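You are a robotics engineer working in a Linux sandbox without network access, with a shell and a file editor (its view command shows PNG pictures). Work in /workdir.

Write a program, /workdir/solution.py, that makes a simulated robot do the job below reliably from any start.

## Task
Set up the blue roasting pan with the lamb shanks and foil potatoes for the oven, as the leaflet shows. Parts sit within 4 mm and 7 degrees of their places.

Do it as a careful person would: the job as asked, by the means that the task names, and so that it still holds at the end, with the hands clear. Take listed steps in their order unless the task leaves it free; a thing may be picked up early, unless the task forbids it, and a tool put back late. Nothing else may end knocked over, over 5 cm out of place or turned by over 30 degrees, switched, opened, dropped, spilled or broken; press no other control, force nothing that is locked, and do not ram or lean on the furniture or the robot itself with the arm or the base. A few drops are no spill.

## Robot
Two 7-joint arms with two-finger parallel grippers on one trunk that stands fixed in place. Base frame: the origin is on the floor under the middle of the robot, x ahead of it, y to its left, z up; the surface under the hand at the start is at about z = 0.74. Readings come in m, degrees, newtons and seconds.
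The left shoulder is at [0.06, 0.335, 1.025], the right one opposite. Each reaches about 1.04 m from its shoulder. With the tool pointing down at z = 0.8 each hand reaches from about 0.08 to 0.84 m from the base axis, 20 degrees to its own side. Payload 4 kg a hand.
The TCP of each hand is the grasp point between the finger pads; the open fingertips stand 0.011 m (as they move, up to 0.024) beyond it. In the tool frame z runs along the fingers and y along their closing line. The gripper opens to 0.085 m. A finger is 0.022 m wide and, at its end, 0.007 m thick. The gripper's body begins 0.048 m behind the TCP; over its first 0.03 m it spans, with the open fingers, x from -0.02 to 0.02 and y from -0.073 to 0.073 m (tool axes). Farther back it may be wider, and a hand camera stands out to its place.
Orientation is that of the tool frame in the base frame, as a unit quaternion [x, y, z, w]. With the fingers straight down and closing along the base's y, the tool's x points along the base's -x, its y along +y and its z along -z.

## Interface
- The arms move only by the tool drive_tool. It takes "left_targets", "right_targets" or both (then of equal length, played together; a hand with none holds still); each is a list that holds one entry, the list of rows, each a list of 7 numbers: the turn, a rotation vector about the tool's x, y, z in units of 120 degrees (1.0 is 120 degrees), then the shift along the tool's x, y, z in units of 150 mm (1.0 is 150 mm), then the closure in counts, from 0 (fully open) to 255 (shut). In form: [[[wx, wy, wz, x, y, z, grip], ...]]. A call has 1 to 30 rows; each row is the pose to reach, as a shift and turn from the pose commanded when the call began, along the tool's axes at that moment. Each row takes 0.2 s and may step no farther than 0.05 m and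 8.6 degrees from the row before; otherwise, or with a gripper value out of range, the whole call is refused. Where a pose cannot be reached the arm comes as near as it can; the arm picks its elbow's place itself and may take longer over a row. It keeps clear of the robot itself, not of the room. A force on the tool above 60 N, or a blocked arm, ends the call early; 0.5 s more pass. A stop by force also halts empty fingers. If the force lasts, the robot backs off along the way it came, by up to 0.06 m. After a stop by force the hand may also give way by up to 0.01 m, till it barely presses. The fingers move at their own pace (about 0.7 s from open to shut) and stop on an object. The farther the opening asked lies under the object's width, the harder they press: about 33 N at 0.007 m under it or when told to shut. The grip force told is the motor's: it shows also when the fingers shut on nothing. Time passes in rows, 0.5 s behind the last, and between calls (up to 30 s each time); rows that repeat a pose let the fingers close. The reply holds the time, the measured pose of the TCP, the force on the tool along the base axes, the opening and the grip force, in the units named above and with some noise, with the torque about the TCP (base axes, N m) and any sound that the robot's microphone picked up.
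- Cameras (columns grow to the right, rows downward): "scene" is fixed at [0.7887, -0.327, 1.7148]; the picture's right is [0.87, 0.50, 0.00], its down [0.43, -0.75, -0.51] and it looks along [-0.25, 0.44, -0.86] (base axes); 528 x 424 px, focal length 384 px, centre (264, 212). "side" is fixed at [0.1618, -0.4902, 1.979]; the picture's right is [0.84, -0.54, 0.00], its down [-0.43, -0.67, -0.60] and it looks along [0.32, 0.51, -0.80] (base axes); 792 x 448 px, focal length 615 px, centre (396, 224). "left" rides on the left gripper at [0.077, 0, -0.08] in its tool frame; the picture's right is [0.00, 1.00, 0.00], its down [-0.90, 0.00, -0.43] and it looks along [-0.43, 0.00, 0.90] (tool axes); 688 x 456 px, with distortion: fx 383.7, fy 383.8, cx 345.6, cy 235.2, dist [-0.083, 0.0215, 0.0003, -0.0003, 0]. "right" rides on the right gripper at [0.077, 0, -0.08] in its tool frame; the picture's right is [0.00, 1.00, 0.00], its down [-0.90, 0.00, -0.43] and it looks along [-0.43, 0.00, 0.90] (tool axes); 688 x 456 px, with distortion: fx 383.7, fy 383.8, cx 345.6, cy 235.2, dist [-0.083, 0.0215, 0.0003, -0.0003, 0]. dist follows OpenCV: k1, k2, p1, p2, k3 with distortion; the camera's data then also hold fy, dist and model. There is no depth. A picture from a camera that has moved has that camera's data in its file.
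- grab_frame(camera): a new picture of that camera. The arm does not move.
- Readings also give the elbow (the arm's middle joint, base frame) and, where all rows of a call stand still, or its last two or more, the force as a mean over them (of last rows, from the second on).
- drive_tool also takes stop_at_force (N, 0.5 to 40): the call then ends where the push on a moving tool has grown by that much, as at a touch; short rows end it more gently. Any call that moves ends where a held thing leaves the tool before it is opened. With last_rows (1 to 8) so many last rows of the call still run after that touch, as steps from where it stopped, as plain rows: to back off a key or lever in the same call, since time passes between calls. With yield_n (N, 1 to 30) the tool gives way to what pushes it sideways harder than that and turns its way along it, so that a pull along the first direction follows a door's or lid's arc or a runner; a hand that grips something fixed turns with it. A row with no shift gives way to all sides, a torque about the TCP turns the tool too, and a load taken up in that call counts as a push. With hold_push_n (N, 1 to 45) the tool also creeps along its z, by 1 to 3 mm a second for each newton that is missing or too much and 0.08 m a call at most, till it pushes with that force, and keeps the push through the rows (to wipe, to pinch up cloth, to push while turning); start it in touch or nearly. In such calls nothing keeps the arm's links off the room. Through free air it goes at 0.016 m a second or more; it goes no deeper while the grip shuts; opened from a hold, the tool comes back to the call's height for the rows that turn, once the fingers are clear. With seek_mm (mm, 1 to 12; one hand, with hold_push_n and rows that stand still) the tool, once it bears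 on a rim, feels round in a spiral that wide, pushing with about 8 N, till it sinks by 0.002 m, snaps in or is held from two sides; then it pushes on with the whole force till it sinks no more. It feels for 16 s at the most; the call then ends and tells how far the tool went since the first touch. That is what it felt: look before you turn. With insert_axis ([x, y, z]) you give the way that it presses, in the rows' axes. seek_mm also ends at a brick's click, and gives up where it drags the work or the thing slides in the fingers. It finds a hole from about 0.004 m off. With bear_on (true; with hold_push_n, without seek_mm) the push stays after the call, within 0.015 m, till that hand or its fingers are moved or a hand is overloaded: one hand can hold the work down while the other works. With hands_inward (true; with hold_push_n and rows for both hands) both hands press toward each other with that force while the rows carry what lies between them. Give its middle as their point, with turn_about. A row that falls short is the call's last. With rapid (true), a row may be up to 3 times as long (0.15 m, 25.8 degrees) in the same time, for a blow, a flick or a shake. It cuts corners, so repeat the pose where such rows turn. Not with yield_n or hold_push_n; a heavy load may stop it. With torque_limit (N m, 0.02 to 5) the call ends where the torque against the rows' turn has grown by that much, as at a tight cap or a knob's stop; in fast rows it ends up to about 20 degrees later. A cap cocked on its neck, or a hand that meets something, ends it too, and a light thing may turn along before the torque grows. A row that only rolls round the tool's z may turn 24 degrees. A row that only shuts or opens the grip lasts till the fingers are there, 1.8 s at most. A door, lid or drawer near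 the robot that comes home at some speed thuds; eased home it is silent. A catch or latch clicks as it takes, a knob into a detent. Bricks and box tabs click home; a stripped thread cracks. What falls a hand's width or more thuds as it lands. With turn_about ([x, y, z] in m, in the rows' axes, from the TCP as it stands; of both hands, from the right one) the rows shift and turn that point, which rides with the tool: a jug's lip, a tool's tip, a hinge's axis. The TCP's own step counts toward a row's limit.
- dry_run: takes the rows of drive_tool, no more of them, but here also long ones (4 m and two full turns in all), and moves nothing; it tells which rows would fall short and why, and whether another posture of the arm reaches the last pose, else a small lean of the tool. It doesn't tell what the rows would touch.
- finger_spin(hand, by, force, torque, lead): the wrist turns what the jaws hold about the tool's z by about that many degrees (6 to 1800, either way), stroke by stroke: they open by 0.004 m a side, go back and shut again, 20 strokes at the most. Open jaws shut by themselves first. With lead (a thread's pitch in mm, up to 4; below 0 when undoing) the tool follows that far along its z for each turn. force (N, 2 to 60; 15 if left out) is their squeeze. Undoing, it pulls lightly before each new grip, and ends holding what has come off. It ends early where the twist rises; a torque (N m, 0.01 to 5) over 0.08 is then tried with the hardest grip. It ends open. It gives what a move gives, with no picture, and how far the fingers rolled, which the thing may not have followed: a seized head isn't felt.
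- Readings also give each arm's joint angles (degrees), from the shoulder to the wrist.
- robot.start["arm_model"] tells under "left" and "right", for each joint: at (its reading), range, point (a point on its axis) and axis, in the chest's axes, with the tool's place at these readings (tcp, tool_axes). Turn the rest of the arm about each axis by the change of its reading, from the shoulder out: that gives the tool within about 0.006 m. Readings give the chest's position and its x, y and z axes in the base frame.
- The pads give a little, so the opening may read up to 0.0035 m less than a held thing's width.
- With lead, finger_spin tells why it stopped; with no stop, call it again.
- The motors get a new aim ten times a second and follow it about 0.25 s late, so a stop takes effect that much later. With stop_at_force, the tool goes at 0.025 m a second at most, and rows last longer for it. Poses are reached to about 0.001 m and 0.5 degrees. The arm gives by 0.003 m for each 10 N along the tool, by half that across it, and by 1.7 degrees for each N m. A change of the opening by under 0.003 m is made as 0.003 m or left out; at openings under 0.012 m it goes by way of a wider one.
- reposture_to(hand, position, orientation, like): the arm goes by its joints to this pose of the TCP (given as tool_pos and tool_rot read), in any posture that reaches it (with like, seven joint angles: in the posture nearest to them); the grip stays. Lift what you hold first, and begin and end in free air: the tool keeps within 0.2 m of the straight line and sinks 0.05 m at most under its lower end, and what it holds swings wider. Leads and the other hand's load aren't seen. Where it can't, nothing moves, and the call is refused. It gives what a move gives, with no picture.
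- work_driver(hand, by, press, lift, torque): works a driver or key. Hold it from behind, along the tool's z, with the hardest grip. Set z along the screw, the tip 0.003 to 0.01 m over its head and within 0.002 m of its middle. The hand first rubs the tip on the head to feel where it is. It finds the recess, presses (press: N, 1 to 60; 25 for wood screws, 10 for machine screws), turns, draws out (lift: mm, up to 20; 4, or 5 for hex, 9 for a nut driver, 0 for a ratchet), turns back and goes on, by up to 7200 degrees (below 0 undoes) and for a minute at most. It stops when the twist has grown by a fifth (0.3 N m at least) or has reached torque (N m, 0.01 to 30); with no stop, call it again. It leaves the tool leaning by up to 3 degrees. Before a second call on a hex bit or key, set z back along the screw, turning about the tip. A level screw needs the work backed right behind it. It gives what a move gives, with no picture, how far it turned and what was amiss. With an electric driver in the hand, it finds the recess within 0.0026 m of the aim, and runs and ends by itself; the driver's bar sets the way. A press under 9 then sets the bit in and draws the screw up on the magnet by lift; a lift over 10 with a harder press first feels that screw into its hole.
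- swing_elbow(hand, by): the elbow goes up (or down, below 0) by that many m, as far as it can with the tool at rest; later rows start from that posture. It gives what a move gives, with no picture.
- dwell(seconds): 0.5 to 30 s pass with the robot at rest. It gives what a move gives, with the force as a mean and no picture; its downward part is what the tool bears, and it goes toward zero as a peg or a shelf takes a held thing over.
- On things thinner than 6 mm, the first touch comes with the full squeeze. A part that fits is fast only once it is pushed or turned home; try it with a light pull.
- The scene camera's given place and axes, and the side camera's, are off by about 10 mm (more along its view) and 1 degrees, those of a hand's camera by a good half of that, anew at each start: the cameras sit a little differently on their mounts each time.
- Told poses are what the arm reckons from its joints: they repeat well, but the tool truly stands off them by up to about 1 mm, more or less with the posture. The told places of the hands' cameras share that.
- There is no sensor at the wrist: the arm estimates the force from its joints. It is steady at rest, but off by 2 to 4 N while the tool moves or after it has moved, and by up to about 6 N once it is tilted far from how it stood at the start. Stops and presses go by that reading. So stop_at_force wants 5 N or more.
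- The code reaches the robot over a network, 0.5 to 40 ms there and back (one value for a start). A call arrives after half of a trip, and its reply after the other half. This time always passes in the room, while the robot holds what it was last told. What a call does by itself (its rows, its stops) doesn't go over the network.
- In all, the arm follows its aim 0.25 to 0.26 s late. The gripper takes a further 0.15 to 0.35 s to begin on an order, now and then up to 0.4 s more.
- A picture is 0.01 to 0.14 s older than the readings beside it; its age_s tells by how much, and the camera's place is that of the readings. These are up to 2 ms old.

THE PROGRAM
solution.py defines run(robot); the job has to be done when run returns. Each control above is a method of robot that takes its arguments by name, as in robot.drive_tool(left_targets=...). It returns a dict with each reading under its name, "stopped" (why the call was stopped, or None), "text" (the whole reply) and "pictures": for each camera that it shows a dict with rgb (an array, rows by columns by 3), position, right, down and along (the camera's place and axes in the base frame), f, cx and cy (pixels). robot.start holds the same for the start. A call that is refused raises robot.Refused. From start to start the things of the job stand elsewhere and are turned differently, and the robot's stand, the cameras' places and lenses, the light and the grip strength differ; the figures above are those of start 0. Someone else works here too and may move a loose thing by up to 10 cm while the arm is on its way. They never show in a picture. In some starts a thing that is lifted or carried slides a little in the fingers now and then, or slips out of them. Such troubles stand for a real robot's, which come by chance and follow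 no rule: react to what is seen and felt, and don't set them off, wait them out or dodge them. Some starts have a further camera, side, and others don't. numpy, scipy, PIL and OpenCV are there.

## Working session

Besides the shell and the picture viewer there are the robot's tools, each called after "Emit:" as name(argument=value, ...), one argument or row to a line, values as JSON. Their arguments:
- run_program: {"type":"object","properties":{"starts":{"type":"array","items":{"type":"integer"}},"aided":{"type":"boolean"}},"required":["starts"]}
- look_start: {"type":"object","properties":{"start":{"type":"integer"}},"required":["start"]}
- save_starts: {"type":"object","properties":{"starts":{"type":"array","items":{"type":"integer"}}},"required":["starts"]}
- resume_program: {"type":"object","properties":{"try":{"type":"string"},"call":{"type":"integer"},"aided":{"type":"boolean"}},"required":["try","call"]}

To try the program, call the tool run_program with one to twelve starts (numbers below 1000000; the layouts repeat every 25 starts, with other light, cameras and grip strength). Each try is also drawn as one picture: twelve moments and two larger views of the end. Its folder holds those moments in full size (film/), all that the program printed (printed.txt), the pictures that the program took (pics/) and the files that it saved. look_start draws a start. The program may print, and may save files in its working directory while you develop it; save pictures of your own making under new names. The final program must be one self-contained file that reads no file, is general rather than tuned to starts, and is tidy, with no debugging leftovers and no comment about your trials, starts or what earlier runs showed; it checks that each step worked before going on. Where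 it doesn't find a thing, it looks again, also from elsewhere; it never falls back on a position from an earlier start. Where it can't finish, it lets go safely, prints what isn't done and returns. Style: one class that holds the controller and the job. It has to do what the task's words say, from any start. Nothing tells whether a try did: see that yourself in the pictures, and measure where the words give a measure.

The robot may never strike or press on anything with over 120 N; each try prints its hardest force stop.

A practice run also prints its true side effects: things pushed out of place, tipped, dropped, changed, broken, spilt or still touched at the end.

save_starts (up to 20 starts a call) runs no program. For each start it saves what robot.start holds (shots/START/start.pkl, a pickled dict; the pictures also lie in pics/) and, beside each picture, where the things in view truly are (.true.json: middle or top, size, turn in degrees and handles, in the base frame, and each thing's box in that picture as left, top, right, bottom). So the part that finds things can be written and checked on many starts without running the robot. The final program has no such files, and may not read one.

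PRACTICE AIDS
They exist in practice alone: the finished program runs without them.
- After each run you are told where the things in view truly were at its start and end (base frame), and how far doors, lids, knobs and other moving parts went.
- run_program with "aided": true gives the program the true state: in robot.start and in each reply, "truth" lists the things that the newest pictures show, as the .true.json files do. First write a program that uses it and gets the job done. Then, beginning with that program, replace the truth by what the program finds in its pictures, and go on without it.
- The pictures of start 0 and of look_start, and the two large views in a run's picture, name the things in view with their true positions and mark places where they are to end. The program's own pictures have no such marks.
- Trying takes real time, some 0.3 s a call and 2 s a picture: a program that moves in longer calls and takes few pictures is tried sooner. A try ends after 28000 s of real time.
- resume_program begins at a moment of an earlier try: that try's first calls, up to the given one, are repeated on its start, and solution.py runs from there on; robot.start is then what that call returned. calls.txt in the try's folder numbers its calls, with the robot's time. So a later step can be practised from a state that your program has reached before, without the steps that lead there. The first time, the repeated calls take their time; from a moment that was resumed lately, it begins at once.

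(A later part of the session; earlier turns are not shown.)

```bash
cd /workdir; cat runs/035_start514/dev.txt | cut -c1-170 | grep -v "  see \|rim \[" | head -150; cat dev/x_drop.py
```

```text
 21 t=38 pan [728.9 414.6] -0.01 TRUE-off [ 1.1  0.4 21. ] 0 tilt 0 mount [ 6.  -1.5 -6.9]
 39 t=58 top -0.46 0.406 [('rack', '[ 155.7 -314.3   22.8] 33.7'), ('shank', '[-185.5  300.4   24.6] -116.3'), ('shank', '[ 33.8 293.8  33. ] 15.0'), ('potato', '[ -77.3 
 39 t=58 == seat divider (0, 0, 22) try 1 cpu 14
 42 t=75     refine divider8 1 [-167.     2.5   17. ] 82.5 m0.90 TRUE-off [ 0.1 -1.1  0. ] -0 tilt 0
 42 t=75 take divider8 c8 d0 x0 w3 o20 r20 (0,0) -> [ 0.  0. 22.] -0.0
 45 t=81     close_in divider8 1 [-166.6    2.4   16.6] 82.4 m0.86 TRUE-off [ 0.1 -0.7  0.4] -0 tilt 0
 45 t=81     close_in divider8 2 [-166.7    2.5   17. ] 82.4 m0.85 TRUE-off [ 0.1 -0.9  0. ] -0 tilt 0
 48 t=85   took 0.0027 TRUE-off [ 1.6 -0.7  0. ] -0 tilt 0
 51 t=91 DROPPED divider 0.63 [  0.   -0.2 115.6] -0.1 TRUE-off [-28.    2.6 -49.5] 18 tilt 17
 53 t=93   released 0.0201 TRUE-off [-27.9   2.4  26. ] 18 tilt 17
 74 t=120   tumbled divider8 [-28.9   1.7  47.9] 19.9 T17 TRUE-off [1.2 0.3 0.1] -2 tilt 17
 74 t=120 == seat divider (0, 0, 22) try 2 cpu 26
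 74 t=120 STAND-UP? divider8 [-28.9   1.7  47.9] 19.9 T17
 74 t=120 STAND-UP False [-28.9   1.7  47.9] 19.9 T17 TRUE-off [1.2 0.3 0.1] -2 tilt 17
 74 t=120 take divider8 c9 d0 x0 w3 o20 r20 (10,0) -> [-245.  -60.   17.] 19.9
 77 t=127     close_in divider8 1 [-28.8   1.7  47.6] 19.8 T17 m0.85 TRUE-off [1.1 0.4 0.4] -2 tilt 17
 77 t=127     close_in divider8 2 [-28.9   1.7  47.9] 19.8 T17 m0.82 TRUE-off [1.2 0.3 0.1] -2 tilt 17
 80 t=131   took 0.0027 TRUE-off [0.9 0.7 2. ] 0 tilt 16
 82 t=135   carried 0.0027 [-248.4  -61.7  115.1] 19.8 TRUE-off [ 0.5 -0.2  1.7] 0 tilt 0
 84 t=141   lowered [ 0.9  0.8 -1.3] [-0.5, 0.9, 1.1] 0.0027 TRUE-off [1.2 0.  0. ] 0 tilt 0
 86 t=143   released 0.0201 TRUE-off [1.2 0.  0. ] 0 tilt 0
 92 t=150     refresh potato4 1 [-280.5   11.2   19. ] 131.0 m0.00 TRUE-off [-1.7 -0.8  0. ] -0 tilt 0
 92 t=150     refine divider8 1 [-245.  -60.   17.] 20.3 m0.90 TRUE-off [ 1.2 -0.   0. ] -0 tilt 0
 92 t=150 == seat divider (0, 0, 22) try 3 cpu 27
 92 t=150 take divider8 c5 d0 x0 w3 o20 r20 (0,0) -> [ 0.  0. 22.] -0.0
 95 t=153     close_in divider8 1 [-245.2  -60.3   16.6] 20.3 m0.88 TRUE-off [1.5 0.2 0.4] -0 tilt 0
 95 t=153     close_in divider8 2 [-245.1  -60.2   17. ] 20.3 m0.87 TRUE-off [1.4 0.1 0. ] -0 tilt 0
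 98 t=158   took 0.0027 TRUE-off [ 1.1  0.2 -0.1] 0 tilt 0
101 t=163 DROPPED divider 0.46 [-22.4  -6.2 114.4] 1.6 TRUE-off [-30.9 -18.5 -42.3] 7 tilt 19
103 t=165   released 0.0201 TRUE-off [-52.9 -25.6  32. ] 9 tilt 19
121 t=188   tumbled divider8 [-53.9 -25.7  53.3] 10.2 T19 TRUE-off [ 1.  -0.   0.7] -1 tilt 19
121 t=188 == seat divider (0, 0, 22) try 4 cpu 38
121 t=188 STAND-UP? divider8 [-53.9 -25.7  53.3] 10.2 T19
121 t=188 STAND-UP False [-53.9 -25.7  53.3] 10.2 T19 TRUE-off [ 1.  -0.   0.7] -1 tilt 19
121 t=188 take divider8 c8 d0 x0 w3 o20 r20 (10,0) -> [-245.  -60.   17.] 10.2
124 t=194     close_in divider8 1 [-54.2 -25.8  53. ] 10.2 T19 m0.81 TRUE-off [ 1.4 -0.   1. ] -1 tilt 19
124 t=194     close_in divider8 2 [-54.  -25.8  53.3] 10.2 T19 m0.80 TRUE-off [1.1 0.  0.7] -1 tilt 19
127 t=198   took 0.0027 TRUE-off [0.7 0.1 0.7] 0 tilt 19
129 t=202   carried 0.0027 [-248.7  -60.1  115.4] 10.3 TRUE-off [ 0.8 -0.2  0.4] -0 tilt 1
131 t=208   lowered [-0.2  0.1 -0.4] [-0.4, -0.3, 4.8] 0.0027 TRUE-off [1.2 0.2 0. ] -0 tilt 0
133 t=210   released 0.0201 TRUE-off [1.2 0.2 0. ] -0 tilt 0
139 t=217     refresh potato4 1 [-280.5   11.2   19. ] 131.0 m0.00 TRUE-off [-1.7 -0.8  0. ] -0 tilt 0
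139 t=217     refine divider8 1 [-245.4  -60.2   17. ] 10.1 m0.89 TRUE-off [1.7 0.3 0. ] -0 tilt 0
139 t=217 == seat divider (0, 0, 22) try 5 cpu 39
139 t=217 take divider8 c4 d0 x0 w3 o20 r20 (0,0) -> [ 0.  0. 22.] -0.0
142 t=220     close_in divider8 1 [-245.5  -60.2   16.6] 10.2 m0.89 TRUE-off [1.7 0.3 0.4] -0 tilt 0
142 t=220     close_in divider8 2 [-245.4  -60.2   17. ] 10.2 m0.89 TRUE-off [1.6 0.3 0. ] -0 tilt 0
145 t=224   took 0.0027 TRUE-off [ 1.2 -0.3 -0.9] -0 tilt 0
147 t=229   carried 0.0027 [  0.1  -0.3 114.7] -0.2 TRUE-off [ 1.   0.7 -0.6] 0 tilt 0
150 t=236   lowered [0.6 0.5 0.8] [0.3, 0.3, 3.7] 0.0027 TRUE-off [2.1 0.4 0. ] 0 tilt 0
152 t=239   released 0.0201 TRUE-off [1.1 0.4 0. ] 0 tilt 0
158 t=244     refine divider8 1 [ 0.4  0.4 20.9] -0.2 m0.87 TRUE-off [0.7 0.1 1.1] 0 tilt 0
158 t=244 SEATED divider8 (0, 0, 22) [ 0.4  0.4 -1.1] TRUE-off [1.1 0.4 0. ] 0 tilt 0
158 t=244 == seat rest (46, 76, 21) try 1 cpu 40
161 t=248     refine rest7 1 [-265.8  120.9   16. ] 17.0 m0.88 TRUE-off [1.  0.3 0. ] 0 tilt 0
161 t=248 take rest7 c16 d0 x0 w4 o20 r20 (20,0) -> [46. 76. 21.] 90.0
164 t=252     close_in rest7 1 [-265.7  120.8   15.9] 17.0 m0.84 TRUE-off [1.  0.3 0.1] 0 tilt 0
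164 t=252     close_in rest7 2 [-265.7  120.8   16. ] 17.0 m0.86 TRUE-off [1.  0.3 0. ] 0 tilt 0
167 t=257   took 0.0042 TRUE-off [1.9 0.7 0.5] 0 tilt 0
170 t=263 DROPPED rest 0.74 [ 45.7  66.5 118.6] 90.1 TRUE-off [ 12.3  32.6 -72. ] 1 tilt 19
172 t=265   released 0.0201 TRUE-off [11.4 32.9  2. ] 1 tilt 19
178 t=273     refresh divider8 1 [ 0.5 -0.2 20.9] -0.2 m0.94 TRUE-off [0.6 0.6 1.1] 0 tilt 0
181 t=276     refresh divider8 1 [ 0.6 -0.1 20.9] -0.1 m0.94 TRUE-off [0.5 0.5 1.1] 0 tilt 0
187 t=283   tumbled rest7 [12.  86.6 21.7] 91.0 T19 TRUE-off [ 0.8 -1.2  1.3] -0 tilt 19
187 t=283 == seat rest (46, 76, 21) try 2 cpu 45
187 t=283 STAND-UP? rest7 [12.  86.6 21.7] 91.0 T19
187 t=283 STAND-UP False [12.  86.6 21.7] 91.0 T19 TRUE-off [ 0.8 -1.2  1.3] -0 tilt 19
187 t=283 take rest7 c12 d0 x0 w4 o20 r20 (0,0) -> [-170.   90.   16.] 91.0
190 t=290     close_in rest7 1 [12.5 86.1 21.5] 90.9 T19 m0.84 TRUE-off [ 1.3 -0.6  1.5] 0 tilt 19
190 t=290     close_in rest7 2 [12.3 87.  21.7] 90.9 T19 m0.85 TRUE-off [ 0.4 -0.8  1.3] 0 tilt 19
193 t=294   took 0.0042 TRUE-off [ 1.  -0.1  0. ] 0 tilt 0
195 t=298   carried 0.0042 [-170.3   89.3  121.8] 91.0 TRUE-off [ 0.1 -0.3 -0.7] 0 tilt 0
197 t=303   lowered [0.5 0.6 0.2] [-1.1, 1.3, 5.2] 0.0042 TRUE-off [ 0.4 -1.1  0. ] -0 tilt 0
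199 t=306   released 0.0201 TRUE-off [ 0.4 -1.1  0. ] -0 tilt 0
205 t=314     refine rest7 1 [-170.1   90.3   16. ] 90.8 m0.90 TRUE-off [ 0.1 -1.2  0. ] 0 tilt 0
205 t=314 == seat rest (46, 76, 21) try 3 cpu 46
205 t=314 take rest7 c20 d0 x0 w4 o20 r20 (20,0) -> [46. 76. 21.] 90.0
208 t=319     close_in rest7 1 [-169.9   90.7   16.4] 90.9 m0.86 TRUE-off [-0.3 -1.1 -0.4] 0 tilt 0
208 t=319     close_in rest7 2 [-170.    90.5   16. ] 90.8 m0.87 TRUE-off [-0.1 -1.1  0. ] 0 tilt 0
211 t=324   took 0.0042 TRUE-off [ 0.2 -0.4  0.5] 0 tilt 0
214 t=328 DROPPED rest 0.4 [ 21.9  69.9 119.6] 90.3 TRUE-off [  4.2  53.7 -75. ] 1 tilt 0
216 t=331   released 0.0201 TRUE-off [ 6.4 77.9  0. ] 1 tilt 0
222 t=338     refresh divider8 1 [ 0.6  0.  20.9] -0.2 m0.94 TRUE-off [0.5 0.4 1.1] 0 tilt 0
225 t=341     refresh divider8 1 [ 1.   0.  20.9] -0.2 m0.93 TRUE-off [0.1 0.4 1.1] 0 tilt 0
225 t=341     refine rest7 1 [-32.8  81.9  21. ] 90.6 m0.88 TRUE-off [ 0.5 -0.9 -0. ] 0 tilt 0
225 t=341 == seat rest (46, 76, 21) try 4 cpu 48
225 t=341 take rest7 c20 d0 x0 w4 o20 r20 (20,0) -> [46. 76. 21.] 90.0
228 t=347     close_in rest7 1 [-32.8  82.4  21.1] 90.5 m0.85 TRUE-off [ 0.  -0.9 -0.1] 0 tilt 0
228 t=347     close_in rest7 2 [-32.8  82.2  21. ] 90.6 m0.86 TRUE-off [ 0.2 -0.9 -0. ] 0 tilt 0
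231 t=352   took 0.0042 TRUE-off [ 0.5 -0.1 -0.5] 0 tilt 0
233 t=355   carried 0.0042 [ 46.   67.8 119.3] 90.5 TRUE-off [-0.  -0.7 -0.7] -0 tilt 1
235 t=360   lowered [ 0.5 -0.3  0.3] [-1.8, 0.8, 3.4] 0.0042 TRUE-off [ 0.4 -1.1  0. ] 0 tilt 0
237 t=362   released 0.0201 TRUE-off [ 0.4 -1.1  0. ] 0 tilt 0
243 t=370     refresh divider8 1 [ 0.4 -0.1 20.9] -0.1 m0.93 TRUE-off [0.8 0.6 1.1] 0 tilt 0
243 t=370     refine rest7 1 [46.1 75.6 21.6] 89.9 m0.89 TRUE-off [ 0.8 -1.1 -0.6] 0 tilt 0
243 t=370 SEATED rest7 (46, 76, 21) [-0.4 -0.   0.6] TRUE-off [ 0.4 -1.1  0. ] 0 tilt 0
243 t=370 == seat rack (0, -77, 28) try 1 cpu 49
246 t=374     refine rack0 1 [ 155.7 -314.5   23. ] 33.7 m0.96 TRUE-off [1.7 0.  0. ] 0 tilt 0
246 t=374 take rack0 c16 d0 x0 w18 o40 r40 (26,-14) -> [ -0. -77.  28.] -0.0
249 t=378     close_in rack0 1 [ 156.  -314.6   22.5] 33.7 m0.96 TRUE-off [1.5 0.2 0.5] 0 tilt 0
249 t=378     close_in rack0 2 [ 155.8 -314.6   23. ] 33.7 m0.95 TRUE-off [1.7 0.1 0. ] 0 tilt 0
252 t=383   took 0.0175 TRUE-off [ 1.2 -0.8  0.1] 0 tilt 0
255 t=389 DROPPED rack 0.75 [ -4.1 -74.4 134.5] -30.5 TRUE-off [ 11.9 -14.3 -29. ] 2 tilt 0
257 t=392   released 0.0399 TRUE-off [ 13.1 -14.6  47. ] 2 tilt 0
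260 t=396 PAN-SLID [ 0.2 16.2] -0.02 TRUE-off [  1.  -15.8  21. ] 0 tilt 0
263 t=398     refresh divider8 1 [ 0.2 -8.9 20.9] -0.3 m0.33 TRUE-off [ 0.8 -6.9  1.1] 0 tilt 0
272 t=411   tumbled rack0 [  11.9 -108.8   75.2] 2.0 TRUE-off [ 1.1  0.9 -0.2] 0 tilt 0
272 t=411 == seat divider (0, 0, 22) try 6 cpu 53
275 t=414     refine divider8 1 [  0.1 -16.1  20.9] -0.2 m0.90 TRUE-off [0.9 0.3 1.1] 0 tilt 0
275 t=414 MAKE-WAY divider8
284 t=425   tumbled rack0 [  11.9 -108.8   75. ] 2.0 TRUE-off [ 1.1  1.  -0. ] 0 tilt 0
284 t=425 take rack0 c2 d0 x0 w18 o40 r40 (0,0) -> [-245.2 -151.2   23. ] 2.0
287 t=429     close_in rack0 1 [  12.  -108.9   75.2] 1.9 m0.92 TRUE-off [ 1.   1.1 -0.2] 0 tilt 0
287 t=429     close_in rack0 2 [  11.9 -108.9   75. ] 1.9 m0.94 TRUE-off [ 1.1  1.1 -0. ] 0 tilt 0
290 t=433   took 0.0175 TRUE-off [0.7 0.4 0.7] -0 tilt 0
292 t=437   carried 0.0175 [-245.1 -150.5  134.7] 1.7 TRUE-off [1.1 0.6 0.5] -1 tilt 0
294 t=442   lowered [-0.2  0.3 -0.7] [1.4, 1.3, 1.9] 0.0175 TRUE-off [0.1 0.4 0. ] 0 tilt 0
296 t=445   released 0.0399 TRUE-off [0.1 0.4 0. ] 0 tilt 0
299 t=449 PAN-SLID [-0.1  0.8] 0.03 TRUE-off [  1.  -16.6  21. ] -0 tilt 0
302 t=452     refine rack0 1 [-246.  -151.9   23. ] 1.7 m0.96 TRUE-off [1.  0.2 0. ] 0 tilt 0
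302 t=452 == seat divider (0, 0, 22) try 7 cpu 56
305 t=456     refine divider8 1 [  0.  -16.8  21. ] -0.3 m0.87 TRUE-off [1.  0.1 1. ] 0 tilt 0
305 t=456 take divider8 c5 d0 x0 w3 o20 r20 (0,0) -> [ 0.  0. 22.] 0.0
308 t=460     close_in divider8 1 [  0.1 -16.8  21.2] -0.2 m0.83 TRUE-off [0.9 0.2 0.8] 0 tilt 0
308 t=460     close_in divider8 2 [  0.  -16.8  21. ] -0.2 m0.85 TRUE-off [1.  0.2 1. ] 0 tilt 0
311 t=464   took 0.0027 TRUE-off [1.3 0.8 1.9] 0 tilt 0
313 t=467   carried 0.0027 [ -0.4   0.5 114.3] -0.1 TRUE-off [ 1.4 -0.1  1.8] 0 tilt 0
      ! 315 stopped in row 2 (left hand): the force on the tool changed by as much as was asked; the commanded pose now lies on the row's line, as far along as the tool g
315 t=472   BLOCKED [ 1.8 -0.3 26.7] [1.7, 1.6, 2.7] 0.0027 TRUE-off [ 2.   0.4 29. ] -0 tilt 17
317 t=476   carried 0.0027 [   5.9 -226.9  116. ] -0.1 TRUE-off [0.1 0.4 2.1] 0 tilt 17
319 t=481   lowered [ 0.8 -0.1 -1.5] [1.2, 0.7, 1.2] 0.0027 TRUE-off [2.1 0.4 2. ] 0 tilt 1
321 t=484   released 0.0201 TRUE-off [   7.  -226.6   -5. ] -0 tilt 0
327 t=489     refresh rest7 1 [46.5 71.7 21.6] 90.2 m0.64 TRUE-off [-12.3  -0.4  -0.6] -0 tilt 0
336 t=498     refine divider8 1 [   5.7 -227.1   17. ] -0.3 m0.88 TRUE-off [1.3 0.5 0. ] 0 tilt 0
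336 t=498 == seat divider (0, 0, 22) try 8 cpu 58
336 t=498 take divider8 c9 d0 x0 w3 o20 r20 (10,0) -> [ 0.  0. 22.] 0.0
339 t=502     close_in divider8 1 [   5.9 -227.3   16.5] -0.3 m0.90 TRUE-off [1.1 0.7 0.5] 0 tilt 0
339 t=502     close_in divider8 2 [   5.9 -227.2   17. ] -0.3 m0.89 TRUE-off [1.2 0.6 0. ] 0 tilt 0
342 t=506   took 0.0027 TRUE-off [1.3 0.8 0.6] -0 tilt 0
344 t=512   carried 0.0027 [ -2.7   0.3 114.9] 0.0 TRUE-off [0.6 0.2 0.9] 0 tilt 1
      ! 346 stopped in row 2 (left hand): the force on the tool changed by as much as was asked; the commanded pose now lies on the row's line, as far along as the tool g
346 t=517   BLOCKED [ 1.9  0.3 27.5] [3.9, -0.4, 1.3] 0.0027 TRUE-off [ 2.   0.4 29. ] -0 tilt 17
348 t=520   carried 0.0027 [   2.8 -227.2  114.6] -0.6 TRUE-off [-0.9 -0.4  1.2] 1 tilt 18
350 t=526   lowered [ 0.   0.2 -1.5] [0.8, 1.9, 3.2] 0.0027 TRUE-off [1.2 0.6 0. ] 0 tilt 0
352 t=528   released 0.0201 TRUE-off [   6.  -227.6   -5. ] -1 tilt 0
358 t=534     refresh rest7 1 [46.  71.1 21.6] 90.2 m0.64 TRUE-off [-11.7  -1.   -0.6] -0 tilt 0
367 t=542     refine divider8 1 [   4.8 -227.7   17. ] -0.5 m0.90 TRUE-off [1.2 0.1 0. ] -0 tilt 0
367 t=542 == seat divider (0, 0, 22) try 9 cpu 60
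367 t=542 take divider8 c13 d0 x0 w3 o20 r20 (20,0) -> [ 0.  0. 22.] 0.0
370 t=546     close_in divider8 1 [   4.9 -227.8   16.4] -0.5 m0.89 TRUE-off [1.1 0.2 0.6] -0 tilt 0


import random
class Dropper(Dev):
    todo = []
    def carry(s, part, plan, place):
        if s.todo and s.todo[0][0] == part.kind and plan.grip.point[1] == 0 and s.in_pan(place) and not s.in_pan(s.tool()):
            _, f = s.todo.pop(0)
            s.move(raised(s.tool(), CARRY))
            a = s.stance(); b = stance_of(raised(place, CARRY - 0.005), bearing(place[:3, 3]) + 8); b[2] = a[2]
            path = path_through([a, b], 0.025); n = max(1, int(len(path) * f))
            back, rows = inverse(s.tool()), []
            for k, st in enumerate(path[:n + 5][:28]):
                P = back @ pose_of(st)
                rows.append(np.r_[Rotation.from_matrix(P[:3, :3]).as_rotvec(degrees=True) / 120, P[:3, 3] / 0.15, 255 if k < n + 1 else 255 * (1 - (plan.grip.width + 0.014) / OPEN)].tolist())
            s.reply = s.robot.drive_tool(left_targets=[rows]); s.last_seen = None
            s.set_fingers(0); s.L('DROPPED', part.kind, f, s.at(s.tool()), s.true(part.kind, s.tool() @ inverse(plan.hold)))
            return False
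        return super().carry(part, plan, place)
    def work_on(s, seat):
        if seat.kind not in s.kinds: raise Stuck('test over')
        if s.todo and s.todo[0][0] == seat.kind: seat.tries = min(seat.tries, 6)
        super().work_on(seat)
def run(robot):
    job = Dropper(Spy(robot)); job.robot.hook = job.watch
    random.seed(int(robot.start['left_tool_pos'][0] * 1e4) + SEED)
    job.kinds = KS; job.todo = [(k, round(random.uniform(*FR), 2)) for k in KS for _ in range(NDROP)]
    job.run(); job.final(); log('END t', job.robot.t, 'calls', job.robot.n, 'open', len(job.open_seats()), 'tries', [s.tries for s in job.seats])
```

```bash
cd /workdir; grep "rim \[" runs/035_start514/dev.txt | cut -c1-120; cat src/p2_shapes.py | sed -n 1,140p; cat dev/t_v.py
```

```text
 21 t=38     rim [ 0.1 -0.1] 0.01 TRUE-off [ 1.   0.5 21. ] -0 tilt 0
 56 t=96     rim [ 0.1 -0.1] 0.02 TRUE-off [ 0.9  0.7 21. ] -0 tilt 0
 89 t=146     rim [-0.3 -0.1] 0.03 TRUE-off [ 1.3  0.6 21. ] -0 tilt 0
106 t=168     rim [ 0. -0.] 0.02 TRUE-off [ 1.   0.6 21. ] -0 tilt 0
136 t=214     rim [ 0.1 -0. ] 0.02 TRUE-off [ 0.9  0.6 21. ] -0 tilt 0
155 t=242     rim [-0.1 -0.3] -0.00 TRUE-off [ 1.1  0.8 21. ] -0 tilt 0
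175 t=270     rim [-0.1  0.1] 0.01 TRUE-off [ 1.1  0.4 21. ] -0 tilt 0
202 t=311     rim [-0.1  0.1] 0.02 TRUE-off [ 1.1  0.4 21. ] -0 tilt 0
219 t=336     rim [ 0.3 -0.1] 0.02 TRUE-off [ 0.7  0.6 21. ] -0 tilt 0
240 t=367     rim [0.2 0.3] -0.00 TRUE-off [ 0.8  0.2 21. ] -0 tilt 0
260 t=396     rim [ 0.2 16.2] -0.02 TRUE-off [  0.8 -15.7  21. ] 0 tilt 0
299 t=449     rim [-0.1  0.8] 0.03 TRUE-off [  0.9 -16.5  21. ] -0 tilt 0
324 t=487     rim [-0.   0.3] 0.01 TRUE-off [  0.9 -16.8  21. ] -0 tilt 0
333 t=494     rim [ 0.1 -0.1] -0.01 TRUE-off [  0.7 -16.5  21. ] -0 tilt 0
355 t=531     rim [-0.1  0.1] 0.01 TRUE-off [  1.  -16.6  21. ] -0 tilt 0
364 t=538     rim [0.  0.1] 0.02 TRUE-off [  0.9 -16.6  21. ] -0 tilt 0
386 t=574     rim [0.1 0.2] 0.04 TRUE-off [  0.7 -16.7  21. ] -0 tilt 0
395 t=582     rim [-0.3 -0. ] 0.02 TRUE-off [  1.1 -16.5  21. ] -0 tilt 0
417 t=618     rim [-0.   0.4] 0.00 TRUE-off [  0.9 -16.9  21. ] -0 tilt 0
426 t=627     rim [-0.3 -0.3] 0.02 TRUE-off [  1.1 -16.2  21. ] -0 tilt 0
448 t=663     rim [-0.1  0.2] 0.01 TRUE-off [  0.9 -16.7  21. ] -0 tilt 0
457 t=669     rim [0. 0.] 0.01 TRUE-off [  0.8 -16.6  21. ] -0 tilt 0
479 t=707     rim [-0.2  0.2] -0.00 TRUE-off [  1.1 -16.7  21. ] -0 tilt 0
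488 t=716     rim [-0.   0.1] -0.01 TRUE-off [  0.9 -16.6  21. ] -0 tilt 0
510 t=753     rim [-0.  0.] 0.01 TRUE-off [  0.9 -16.6  21. ] -0 tilt 0
519 t=762     rim [-0.1 -0. ] 0.01 TRUE-off [  1.  -16.5  21. ] -0 tilt 0
541 t=798     rim [ 0.  -0.2] -0.01 TRUE-off [  0.8 -16.3  21. ] -0 tilt 0
550 t=807     rim [0.1 0. ] 0.01 TRUE-off [  0.8 -16.5  21. ] -0 tilt 0


# ---------------------------------------------------------------- shapes

def finger_solids(opening):
    half, tip = opening / 2 / MM, fingertip(opening) / MM
    pad = [(0, 0), (7.5, 0), (12.5, 6), (13.4, 10), (13.4, 38), (0, 38)]
    link = [(half + 3, tip - 38), (half + 14, tip - 30), (half + 33, tip - 42), (half + 33, tip - 50),
            (70, -78), (70, -90), (5, -90), (5, -70)]
    solids = []
    for side in (-1, 1):
        solids.append(solid([(x, side * (half + y), tip - z) for x in (-11, 11) for y, z in pad]))
        solids.append(solid([(x, side * y, z) for x in (-19, 19) for y, z in link]))
    return solids


HAND_BODY = (placed(frame(pitch=90), [lathe([(75, 40), (90, 47), (360, 47)], sides=12)])
             + [box((-53, 0), (-30, 30), (-116, -80)), box((0, 100), (-16, 16), (-110, -76)),
                box((0, 85), (-46, 46), (-165, -130))])


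@functools.cache
def hand_points(opening):
    fingers = finger_solids(opening)
    return np.vstack([surface(fingers[::2], 3 * MM), surface(fingers[1::2], 7 * MM), surface(HAND_BODY, 18 * MM)])


def crowding(poses, opening, solids, leeway):
    """A cost that rises as the hand nears the solids, and is infinite where it would enter them by over the leeway."""
    least = np.inf
    for pose in poses:
        least = min(least, gap(apply(pose, hand_points(opening)), solids, 0.015))
        if least < -leeway:
            return np.inf
    return 60 * math.exp(-least / (2.5 * MM))


def roomiest(pose, grip, solids, leeway):
    """The least crowding with which the open fingers get to a pose or away from it, and their opening for that."""
    return min((crowding(approach(pose), opening, solids, leeway), opening) for opening in grip.openings)


def rounded_rectangle(half_x, half_y, radius, zs):
    angles = np.radians(np.arange(0, 91, 22.5))
    return solid([(sx * (half_x - radius + radius * math.cos(a)), sy * (half_y - radius + radius * math.sin(a)), z)
                  for sx in (-1, 1) for sy in (-1, 1) for a in angles for z in zs])


PAN_LINING = rounded_rectangle(95.5, 139.5, 3, (-0.1, 0))
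PAN_RIM = rounded_rectangle(106.5, 150.5, 12, (46.9, 47))
PAN_WALLS = ([box((103 * s, 107 * s), (-150, 150), (-5, 47)) for s in (-1, 1)]
             + [box((-107, 107), (146 * s, 150 * s), (-5, 47)) for s in (-1, 1)])
PAN_HANDLES = [box((-40, 40), (150 * s, 170 * s), (38, 46)) for s in (-1, 1)]


def lid(xs, ys, z):
    return box(xs, ys, (z - 0.1, z))


TEETH = ((-58, -44), (-22, 22), (44, 58))
POTATO = lathe([(40 * math.cos(a), 0.1 + 26 * math.sin(a) ** 0.85) for a in np.linspace(0, math.pi, 17)], 24 / 26)
MEAT = lathe([(-80.5, 12), (-79, 23), (-75, 27), (-67, 29), (-54, 29.5), (-31, 29), (-14, 26.5), (1, 21.3), (30, 9.8)])
BONE = [lathe([(23, 8.6), (65, 8.6)]), lathe([(51, 6), (72, 13.2), (76, 13.2), (78.5, 9)])]
KNOB = placed(frame(pitch=-90), [lathe([(20, 8.7), (28, 8.7)]), lathe([(-24, 5), (20, 5)])])


def spread_over(xs, ys):
    return np.array(list(itertools.product(xs, ys)), float) * MM


def at_height(points, height):
    return np.c_[points, np.full(len(points), height)]


def bar_stencil(half_x, half_y, margin):
    """Points within a rectangle, beside it and beyond its ends."""
    xs, ys = np.linspace(3 - half_x, half_x - 3, 13), np.linspace(2.5 - half_y, half_y - 2.5, 5)
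    beside = [side * (half_y + margin * k) for side in (-1, 1) for k in (1, 2, 3)]
    return Record(twofold=True, zones=[(1, spread_over(xs, ys)), (-1.2, spread_over(xs, beside)),
                                       (-0.4, spread_over([-half_x - margin, half_x + margin], ys))])


def round_stencil(profile, margin, twofold):
    """Points within an outline that is given by (x, half width) pairs, and round it."""
    xs = np.linspace(profile[0][0], profile[-1][0], 13)
    halves = np.interp(xs, *zip(*profile))
    inside = [(x, half * share) for x, half in zip(xs, halves) for share in (-1, -0.5, 0, 0.5, 1)]
    around = [(x, side * (half + margin)) for x, half in zip(xs, halves) for side in (-1, 1)]
    around += [(x, y) for x in (xs[0] - margin, xs[-1] + margin) for y in (-12, -6, 0, 6, 12)]
    return Record(twofold=twofold, zones=[(1, np.array(inside) * MM), (-1, np.array(around) * MM)])


def ring_of(half_x, half_y):
    along = np.linspace(-0.9, 0.9, 9)
    return np.vstack([spread_over(along * half_x, [-half_y, half_y]), spread_over([-half_x, half_x], along * half_y)])


def grips(point, width, depth, openings, rolls=(0,), turns=(0,), pitches=PITCHES, cost=0, drop=0):
    """Ways to hold a thing at a point, as poses of the tool in its frame, with the fingertips so deep beyond.

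    With a drop, the thing is let go that far above its place, where the fingers have more room.
    """
    reach_in = DOWN @ frame([0, 0, depth * MM - fingertip(width * MM)])
    return [Record(pose=frame(np.array(point) * MM, turn) @ frame(roll=roll) @ frame(pitch=pitch) @ reach_in,
                   point=point, width=width * MM, openings=[opening * MM for opening in openings], drop=drop * MM,
                   cost=cost + 0.8 * abs(roll) + 0.4 * abs(pitch))
            for turn, roll, pitch in itertools.product(turns, rolls, pitches)]


def on_its_side(roll, height, solids, half_length, foot):
    """How a thin part lies when it has fallen over. Its foot is given by its half width, bottom and top.

    Fingertips that press on the upper edge of the foot and draw it down in an arc stand the part up again.
    """
    half, bottom, top = foot
    pivot, lip, peak = apply(frame(roll=roll), [[0, -half, bottom], [0, half, top], [0, half, bottom]])
    angles = np.radians(np.linspace(heading((lip - pivot)[1:]), 20, 16))
    arc = norm(lip - pivot) * MM * np.c_[0 * angles, np.cos(angles), np.sin(np.minimum(angles, math.pi / 2))]
    presses = [grip for x in (0, -25, 25)
               for grip in grips((x, lip[1] + 8.5, peak[2]), 30, -3, (30,), turns=(90, -90), pitches=(0,), cost=abs(x))]
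    for press in presses:
        press.pose = frame(roll=-roll) @ press.pose
    return Record(roll=roll, height=height * MM, level=(height + 1) * MM, edges=solids,
                  stencil=bar_stencil(half_length, 21.5, 4), arc=arc - arc[0], presses=presses)


def foot_grips(foot, xs):
    """Ways to pinch the upper edge of the foot of a part that lies on its side."""
    half, bottom, top = foot
    return [grip for x in xs for turn in (0, 180)
            for grip in grips((x, half, (bottom + top) / 2), top - bottom, half - 3.3, (22, 14), (turn - 90,), (turn,),
                              cost=abs(x) - 60)]


DIVIDER = [box((-101, 101), (-1.3, 1.3), (-22, 22)), box((-80, 80), (-8, 8), (-22, -20))]
DIVIDER_FOOT = (8, -22, -20)
REST = ([box((-58, 58), (-12, 12), (-21, -16)), box((-58, 58), (-1.5, 1.5), (-21, -3))]
        + [box(xs, (-1.5, 1.5), (-3, 21)) for xs in TEETH])
REST_FOOT = (12, -21, -16)
# The divider is only just shorter than the pan is wide. Its near end dips in first and is drawn against the
from lib import *
run=sys.argv[1]; ns=list(map(int,sys.argv[4:])); sh=S(run)
sel=[s for s in sh if s['n'] in ns]
mont([pic(s)['rgb'] for s in sel],int(sys.argv[2]),'../view/a.png',float(sys.argv[3]),labels=['%d %s'%(s['n'],s['tag']) for s in sel])
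print([s['n'] for s in sh][:60])
```

```bash
cd /workdir; cat src/p3_vision.py src/p4_maps.py
```

```text
# ---------------------------------------------------------------- pictures

def develop(shot, tool, opening):
    """A picture of the hand camera, with what is needed to measure in it."""
    told = np.eye(4)
    told[:3, :3] = Rotation.from_matrix(np.array([shot["right"], shot["down"], shot["along"]]).T).as_matrix()
    told[:3, 3] = apply(tool, LENS)
    return Record(rgb=cv2.GaussianBlur(np.asarray(shot["rgb"], np.float32), (0, 0), 0.9), told=told, pose=told,
                  focal=np.array([shot["f"], shot.get("fy", shot["f"])]), centre=np.array([shot["cx"], shot["cy"]]),
                  dist=np.array(shot.get("dist", np.zeros(5)), float), fingers=placed(tool, finger_solids(opening)))


def pixels(picture, points):
    """Where points given in the camera's frame lie in the picture."""
    flat = np.clip(points[:, :2] / np.maximum(points[:, 2:], 1e-3), -1.5, 1.5)
    k1, k2, p1, p2, k3 = picture.dist
    x, y = flat.T
    r = x * x + y * y
    gain = 1 + r * (k1 + r * (k2 + r * k3))
    bent = np.c_[x * gain + 2 * p1 * x * y + p2 * (r + 2 * x * x), y * gain + p1 * (r + 2 * y * y) + 2 * p2 * x * y]
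    return bent * picture.focal + picture.centre


def within(picture, spots, border=4):
    height, width = picture.rgb.shape[:2]
    return ((spots >= border) & (spots <= [width - 1 - border, height - 1 - border])).all(axis=-1)


def covered(picture, points, blockers=(), swell=3 * MM):
    """Which of the points lie behind the blockers or, with a margin of the swell, behind the fingers."""
    eye = picture.pose[:3, 3]
    return hidden(points, eye, picture.fingers, swell) | hidden(points, eye, blockers)


def shows(picture, point, border=25):
    spot = pixels(picture, apply(inverse(picture.pose), point[None]))
    return within(picture, spot, border)[0] and not covered(picture, point[None])[0]


def sample(image, spots):
    spots = spots.astype(np.float32)
    return cv2.remap(image, spots[..., 0], spots[..., 1], cv2.INTER_LINEAR, borderMode=cv2.BORDER_REPLICATE)


def outline(piece, to_camera, spacing):
    """Evenly spaced points on a solid's outline as the camera sees it, and the way the outline runs there."""
    seen = apply(to_camera, piece.corners)
    flat = seen[:, :2] / np.maximum(seen[:, 2:], 1e-3)
    ring = cv2.convexHull(flat.astype(np.float32), returnPoints=False).ravel()
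    ring = np.append(ring, ring[0])
    lengths = norm(np.diff(flat[ring], axis=0), axis=1) * seen[ring[1:], 2].clip(0.02)
    ends = np.r_[0, np.cumsum(lengths)]
    count = max(4, int(ends[-1] / spacing))
    marks = (np.arange(count) + 0.5) * ends[-1] / count
    sides = np.searchsorted(ends, marks) - 1
    runs = np.diff(piece.corners[ring], axis=0)[sides]
    points = piece.corners[ring[sides]] + runs * ((marks - ends[sides]) / lengths[sides])[:, None]
    return points, runs / norm(runs, axis=1, keepdims=True)


def edges_across(picture, spots, normals, reach, cue, count=6):
    """The strongest edges along each outward normal: their offsets in pixels and their weights from 0 to 1.

    A cue tells how the colour inside differs from that outside; without one any change counts.
    """
    offsets = np.arange(-reach - 2, reach + 3.0)
    line = spots[:, None] + offsets[:, None] * normals[:, None]
    aside = (normals[:, ::-1] * [1, -1])[:, None]
    strip = sum(sample(picture.rgb, line + aside * step) for step in (-2, 0, 2)) / 3
    change, level = strip[:, 2:] - strip[:, :-2], (strip[:, 2:] + strip[:, :-2]) / 2
    brightness = norm(level, axis=2) + 1e-6
    shading = (change * level).sum(axis=2) / brightness
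    size = np.sqrt(shading ** 2 + 9 * np.maximum((change ** 2).sum(axis=2) - shading ** 2, 0))
    if cue is not None:
        size = np.maximum(-change @ cue, 0)
    before, here, after = size[:, :-2], size[:, 1:-1], size[:, 2:]
    contrast = (here / (brightness[:, 1:-1] + 40)) ** 2
    weights = np.where((here > before) & (here >= after), contrast / (contrast + 0.08 ** 2), 0)
    spot = offsets[2:-2] + (0.5 * (before - after) / np.minimum(before - 2 * here + after, -1e-6)).clip(-1, 1)
    best = np.argsort(-weights, axis=1)[:, :count]
    return np.take_along_axis(spot, best, 1), np.take_along_axis(weights, best, 1)


def fit_outline(pictures, pieces, solids, to_camera, spread, reaches, blockers=(), swell=3 * MM, cue=None, rim=False):
    """Finds the unknowns that lay the outlines of the pieces on the edges in the pictures.

    to_camera(unknowns, picture) leads from the thing's frame to the camera's, spread is how far each
    unknown may be off, and reaches are the search widths of the passes in pixels. With rim, edges that lie
    in front of the thing's own solids are left out. The result holds the unknowns, how well the edges
    agree (0 to 1) and the share of the outline that was in view.
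    """
    spread = np.asarray(spread, float)
    free = np.flatnonzero(spread)
    random = np.random.default_rng(0)
    scaled = np.zeros(len(free))
    result = Record(unknowns=0 * spread, match=0.0, share=0.0)

    def unknowns(values):
        full = np.zeros(len(spread))
        full[free] = values * spread[free]
        return full

    for reach in reaches:
        slopes, offsets, weights, total = [], [], [], 0
        for picture in pictures:
            view = to_camera(unknowns(scaled), picture)
            points, runs = map(np.vstack, zip(*(outline(piece, view, 4 * MM) for piece in pieces)))
            lens = inverse(view)[:3, 3]
            showing = ~hidden(points + 0.3 * rim * (points - lens), lens, solids)
            total += showing.sum()
            spots = pixels(picture, apply(view, points))
            showing &= within(picture, spots) & ~covered(picture, apply(picture.pose @ view, points), blockers, swell)
            if not showing.any():
                continue
            points, runs, spots = points[showing], runs[showing], spots[showing]
            along = pixels(picture, apply(view, points + runs * MM)) - spots
            normals = along[:, ::-1] * [1, -1] / (norm(along, axis=1, keepdims=True) + 1e-9)
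            moves = [pixels(picture, apply(to_camera(unknowns(scaled + step), picture), points)) - spots
                     for step in 0.01 * np.eye(len(free))]
            slopes.append(100 * np.einsum("knd,nd->nk", moves, normals))
            found = edges_across(picture, spots, normals, reach, cue)
            offsets.append(found[0])
            weights.append(found[1])
        if sum(map(len, slopes)) < 12:
            return Record(unknowns=0 * spread, match=0.0, share=0.0)
        slopes, offsets, weights = np.vstack(slopes), np.vstack(offsets), np.vstack(weights)
        leverage = np.sqrt(np.einsum("nk,kl,nl->n", slopes, inverse(slopes.T @ slopes + np.eye(len(free))), slopes))
        votes = leverage / leverage.sum()

        def agreement(steps, width):
            misses = offsets.astype(np.float32) - (steps @ slopes.T).astype(np.float32)[..., None]
            return weights.astype(np.float32) * np.exp(-0.5 * np.minimum((misses / width) ** 2, 30))

        def merit(steps, width):
            return agreement(steps, width).max(axis=-1) @ votes - 0.004 * ((scaled + steps) ** 2).sum(axis=-1)

        def settle(step, widths):
            for width in widths:
                pull = agreement(step, width)
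                hold = pull.max(axis=1) / 4
                aim = (pull * offsets).sum(axis=1) / (pull.sum(axis=1) + 1e-9)
                step = np.linalg.solve(slopes.T * hold @ slopes + np.eye(len(free)), slopes.T @ (hold * aim) - scaled)
            return step

        stiffness = np.eye(len(free)) + slopes.T @ slopes / len(slopes) / (0.3 * reach) ** 2 * len(free)
        scatter = np.linalg.cholesky(inverse(stiffness))
        step = np.zeros(len(free))
        for size in (1.2, 0.5, 0.2):
            steps = step + size * np.r_[np.zeros((1, len(free))), random.normal(size=(400, len(free)))] @ scatter.T
            step = steps[np.argmax(merit(steps, max(1.2, 0.1 * size * reach)))]
        step = max(settle(step, np.geomspace(2, 1, 6)), settle(0 * step, np.geomspace(reach / 2, 1, 14)),
                   key=lambda step: merit(step, 1.5))
        scaled = scaled + step
        result = Record(unknowns=unknowns(scaled), match=agreement(step, 1.5).max(axis=1) @ votes,
                        share=len(slopes) / max(total, 1))
    return result


# ---------------------------------------------------------------- colour maps

def tones(rgb):
    """Lightness, warmth and greenness, as logarithms so that light and colour cast only shift them."""
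    red, green, blue = np.moveaxis(np.log(rgb + 10), -1, 0)
    return np.stack([(red + green + blue) / 3, red - blue, green - (red + blue) / 2], axis=-1)


def ramp(values, none, full):
    return np.clip((values - none) / (full - none), 0, 1)


def likeness(colour, tone):
    """How much tones, taken relative to the wooden top, are of the named colour (0 to 1)."""
    light, warm, green = np.moveaxis(tone, -1, 0)
    if colour == "blue":
        return ramp(warm, -0.58, -0.72)
    if colour == "grey":
        return ramp(warm, -0.28, -0.39) * ramp(warm, -0.72, -0.6) * ramp(light, -1.0, -0.7)
    if colour == "meat":
        pink = ramp(green, -0.06, -0.11) * ramp(green, -0.27, -0.21)
        return pink * ramp(warm, -0.36, -0.24) * ramp(light, -0.15, -0.35)
    if colour == "bright":
        return ramp(light, -1.0, 0.7)
    if colour == "red":
        return ramp(green, -0.2, -0.26) * ramp(warm, -0.3, -0.1)
    return ramp(warm, -0.22, -0.14) * ramp(np.abs(green), 0.08, 0.05)


def tones_at(picture, points, blockers=()):
    """The tones at points of the room, NaN where the picture does not show them."""
    spots = pixels(picture, apply(inverse(picture.pose), points))
    shown = np.flatnonzero(within(picture, spots))
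    shown = shown[~covered(picture, points[shown], blockers)]
    result = np.full((len(points), 3), np.nan, np.float32)
    columns, rows = spots[shown].round().astype(int).T
    result[shown] = tones(picture.rgb[rows, columns])
    return result


def known_mean(values, axis=None, least=0.0):
    """The mean of the values that are not NaN; NaN where no more than the share `least` of them is known."""
    known = np.isfinite(values)
    mean = np.where(known, values, 0).sum(axis=axis) / np.maximum(known.sum(axis=axis), 1)
    return np.where(known.mean(axis=axis) > least, mean, np.nan)


def colour_map(pictures, wood, colour, area, height, blockers=()):
    """A plan of a level area (x from, x to, y from, y to): how much each cell is of a colour."""
    xs, ys = np.arange(area[0], area[1], CELL), np.arange(area[2], area[3], CELL)
    points = np.stack(np.broadcast_arrays(xs[:, None], ys, height), axis=-1).reshape(-1, 3)
    views = [likeness(colour, tones_at(picture, points, blockers) - wood) for picture in pictures]
    cells = (known_mean(np.array(views), axis=0) + np.fmax.reduce(views)) / 2
    return Record(xs=xs, ys=ys, height=height, cells=cells.reshape(len(xs), len(ys)))


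def best_matches(plan, stencil, count):
    """The poses at which the plan is most nearly filled inside a stencil and empty round it, with their scores."""
    border = 120
    cells = np.pad(plan.cells, border, constant_values=np.nan)
    width = 2 * int(norm(stencil.zones[0][1], axis=1).min() / CELL) + 1
    near = cv2.dilate((plan.cells > 0.5).astype(np.uint8), np.ones((width, width), np.uint8))
    places = 2 * np.argwhere(near[::2, ::2])
    if not len(places):
        return []
    index = (places + border) @ [cells.shape[1], 1]
    yaws = np.arange(0, 180 if stencil.twofold else 360, 5)
    scores = np.zeros((len(yaws), len(places)))
    for row, yaw in zip(scores, yaws):
        for weight, points in stencil.zones:
            offsets = (points @ frame(yaw=yaw)[:2, :2].T / CELL).round().astype(int) @ [cells.shape[1], 1]
            row += weight * np.nan_to_num(known_mean(cells.ravel()[index[:, None] + offsets], 1, 0.4), nan=0.4)
    best, scores, found = scores.argmax(axis=0), scores.max(axis=0), []
    while len(found) < count and scores.max() > 0.25:
        k = scores.argmax()
        found.append((frame([plan.xs[places[k, 0]], plan.ys[places[k, 1]], plan.height], yaws[best[k]]), scores[k]))
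        scores[norm(places - places[k], axis=1) * CELL < 0.035] = 0
    return found


def pan_in(plan):
    """The rough pose of the pan in a plan of what is blue, or None if the largest patch has not its size."""
    blue = cv2.morphologyEx((plan.cells > 0.5).astype(np.uint8), cv2.MORPH_CLOSE, np.ones((5, 5), np.uint8))
    patches = cv2.findContours(blue, cv2.RETR_EXTERNAL, cv2.CHAIN_APPROX_NONE)[0]
    if not patches:
        return None
    corners = cv2.boxPoints(cv2.minAreaRect(max(patches, key=len)))[:, ::-1] * CELL + [plan.xs[0], plan.ys[0]]
    short, long = sorted(np.diff(corners[:3], axis=0), key=norm)
    if abs(norm(short) - 0.21) > 0.03 or abs(norm(long) - 0.34) > 0.04:
        return None
    return frame([*corners.mean(axis=0), TABLE + PAN_FLOOR], wrap(heading(short), 180))


def colour_share(picture, wood, kind, pose, blockers):
    """How much of the upper face of a thing at this pose has the colour that it should have."""
    posture = posture_of(kind, pose)
    face = at_height(posture.stencil.zones[0][1], posture.level - posture.height)
    points = apply(pose @ frame(roll=-resting_roll(kind, pose)), face)
    if posture is kind and kind.side:
        blockers = blockers + placed(pose, kind.solids)
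    return known_mean(likeness(kind.colour, tones_at(picture, points, blockers) - wood))


def end_of_top(pictures, wood, start, angle, width, length):
    """How far from a point the top ends, along a strip that runs at this angle."""
    steps = np.arange(0, length, CELL)
    across = np.linspace(-width / 2, width / 2, 41)[:, None] * towards(angle + 90)
    points = (start + steps[:, None, None] * towards(angle) + across).reshape(-1, 3)
    views = [tones_at(picture, points) - wood for picture in pictures]
    top = np.fmax.reduce([likeness(colour, view) for view in views for colour in ("wood", "red")])
    shares = np.nan_to_num(top).reshape(len(steps), -1).mean(axis=1)
    falls = [shares[k - 10:k].mean() - 2 * shares[k:k + 15].mean() for k in range(10, len(steps) - 1)]
    return steps[9 + np.argmax(falls)]


def fit_foil(picture, wood, pose):
    """The pose of a potato outside the pan, or None.

    Foil mirrors the top at its rim, so the outline hardly shows; the bright grey core within it does.
    """
    cells = spread_over(range(-50, 51), range(-34, 35))
    for halves in ((50, 34), (47, 31), (44, 28), (44, 28)):
        window = cells[norm(cells / halves, axis=1) < MM]
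        light, warm, _ = np.nan_to_num(tones_at(picture, apply(pose, at_height(window, 8 * MM))) - wood).T
        core = ramp(warm, -0.15, -0.3) * (light > -0.8) + 1e-6
        middle = core @ window / core.sum()
        (xx, xy), (_, yy) = (window - middle).T * core @ (window - middle) / core.sum()
        pose = nudged(pose, [*middle, 0, heading([xx - yy, 2 * xy]) / 2, 0, 0])
    shaped = 1700 < core.sum() < 3000 and 2.1 < xx / yy < 4.5 and norm(middle) < MM
    return pose if shaped and core @ light / core.sum() > -0.2 else None
```

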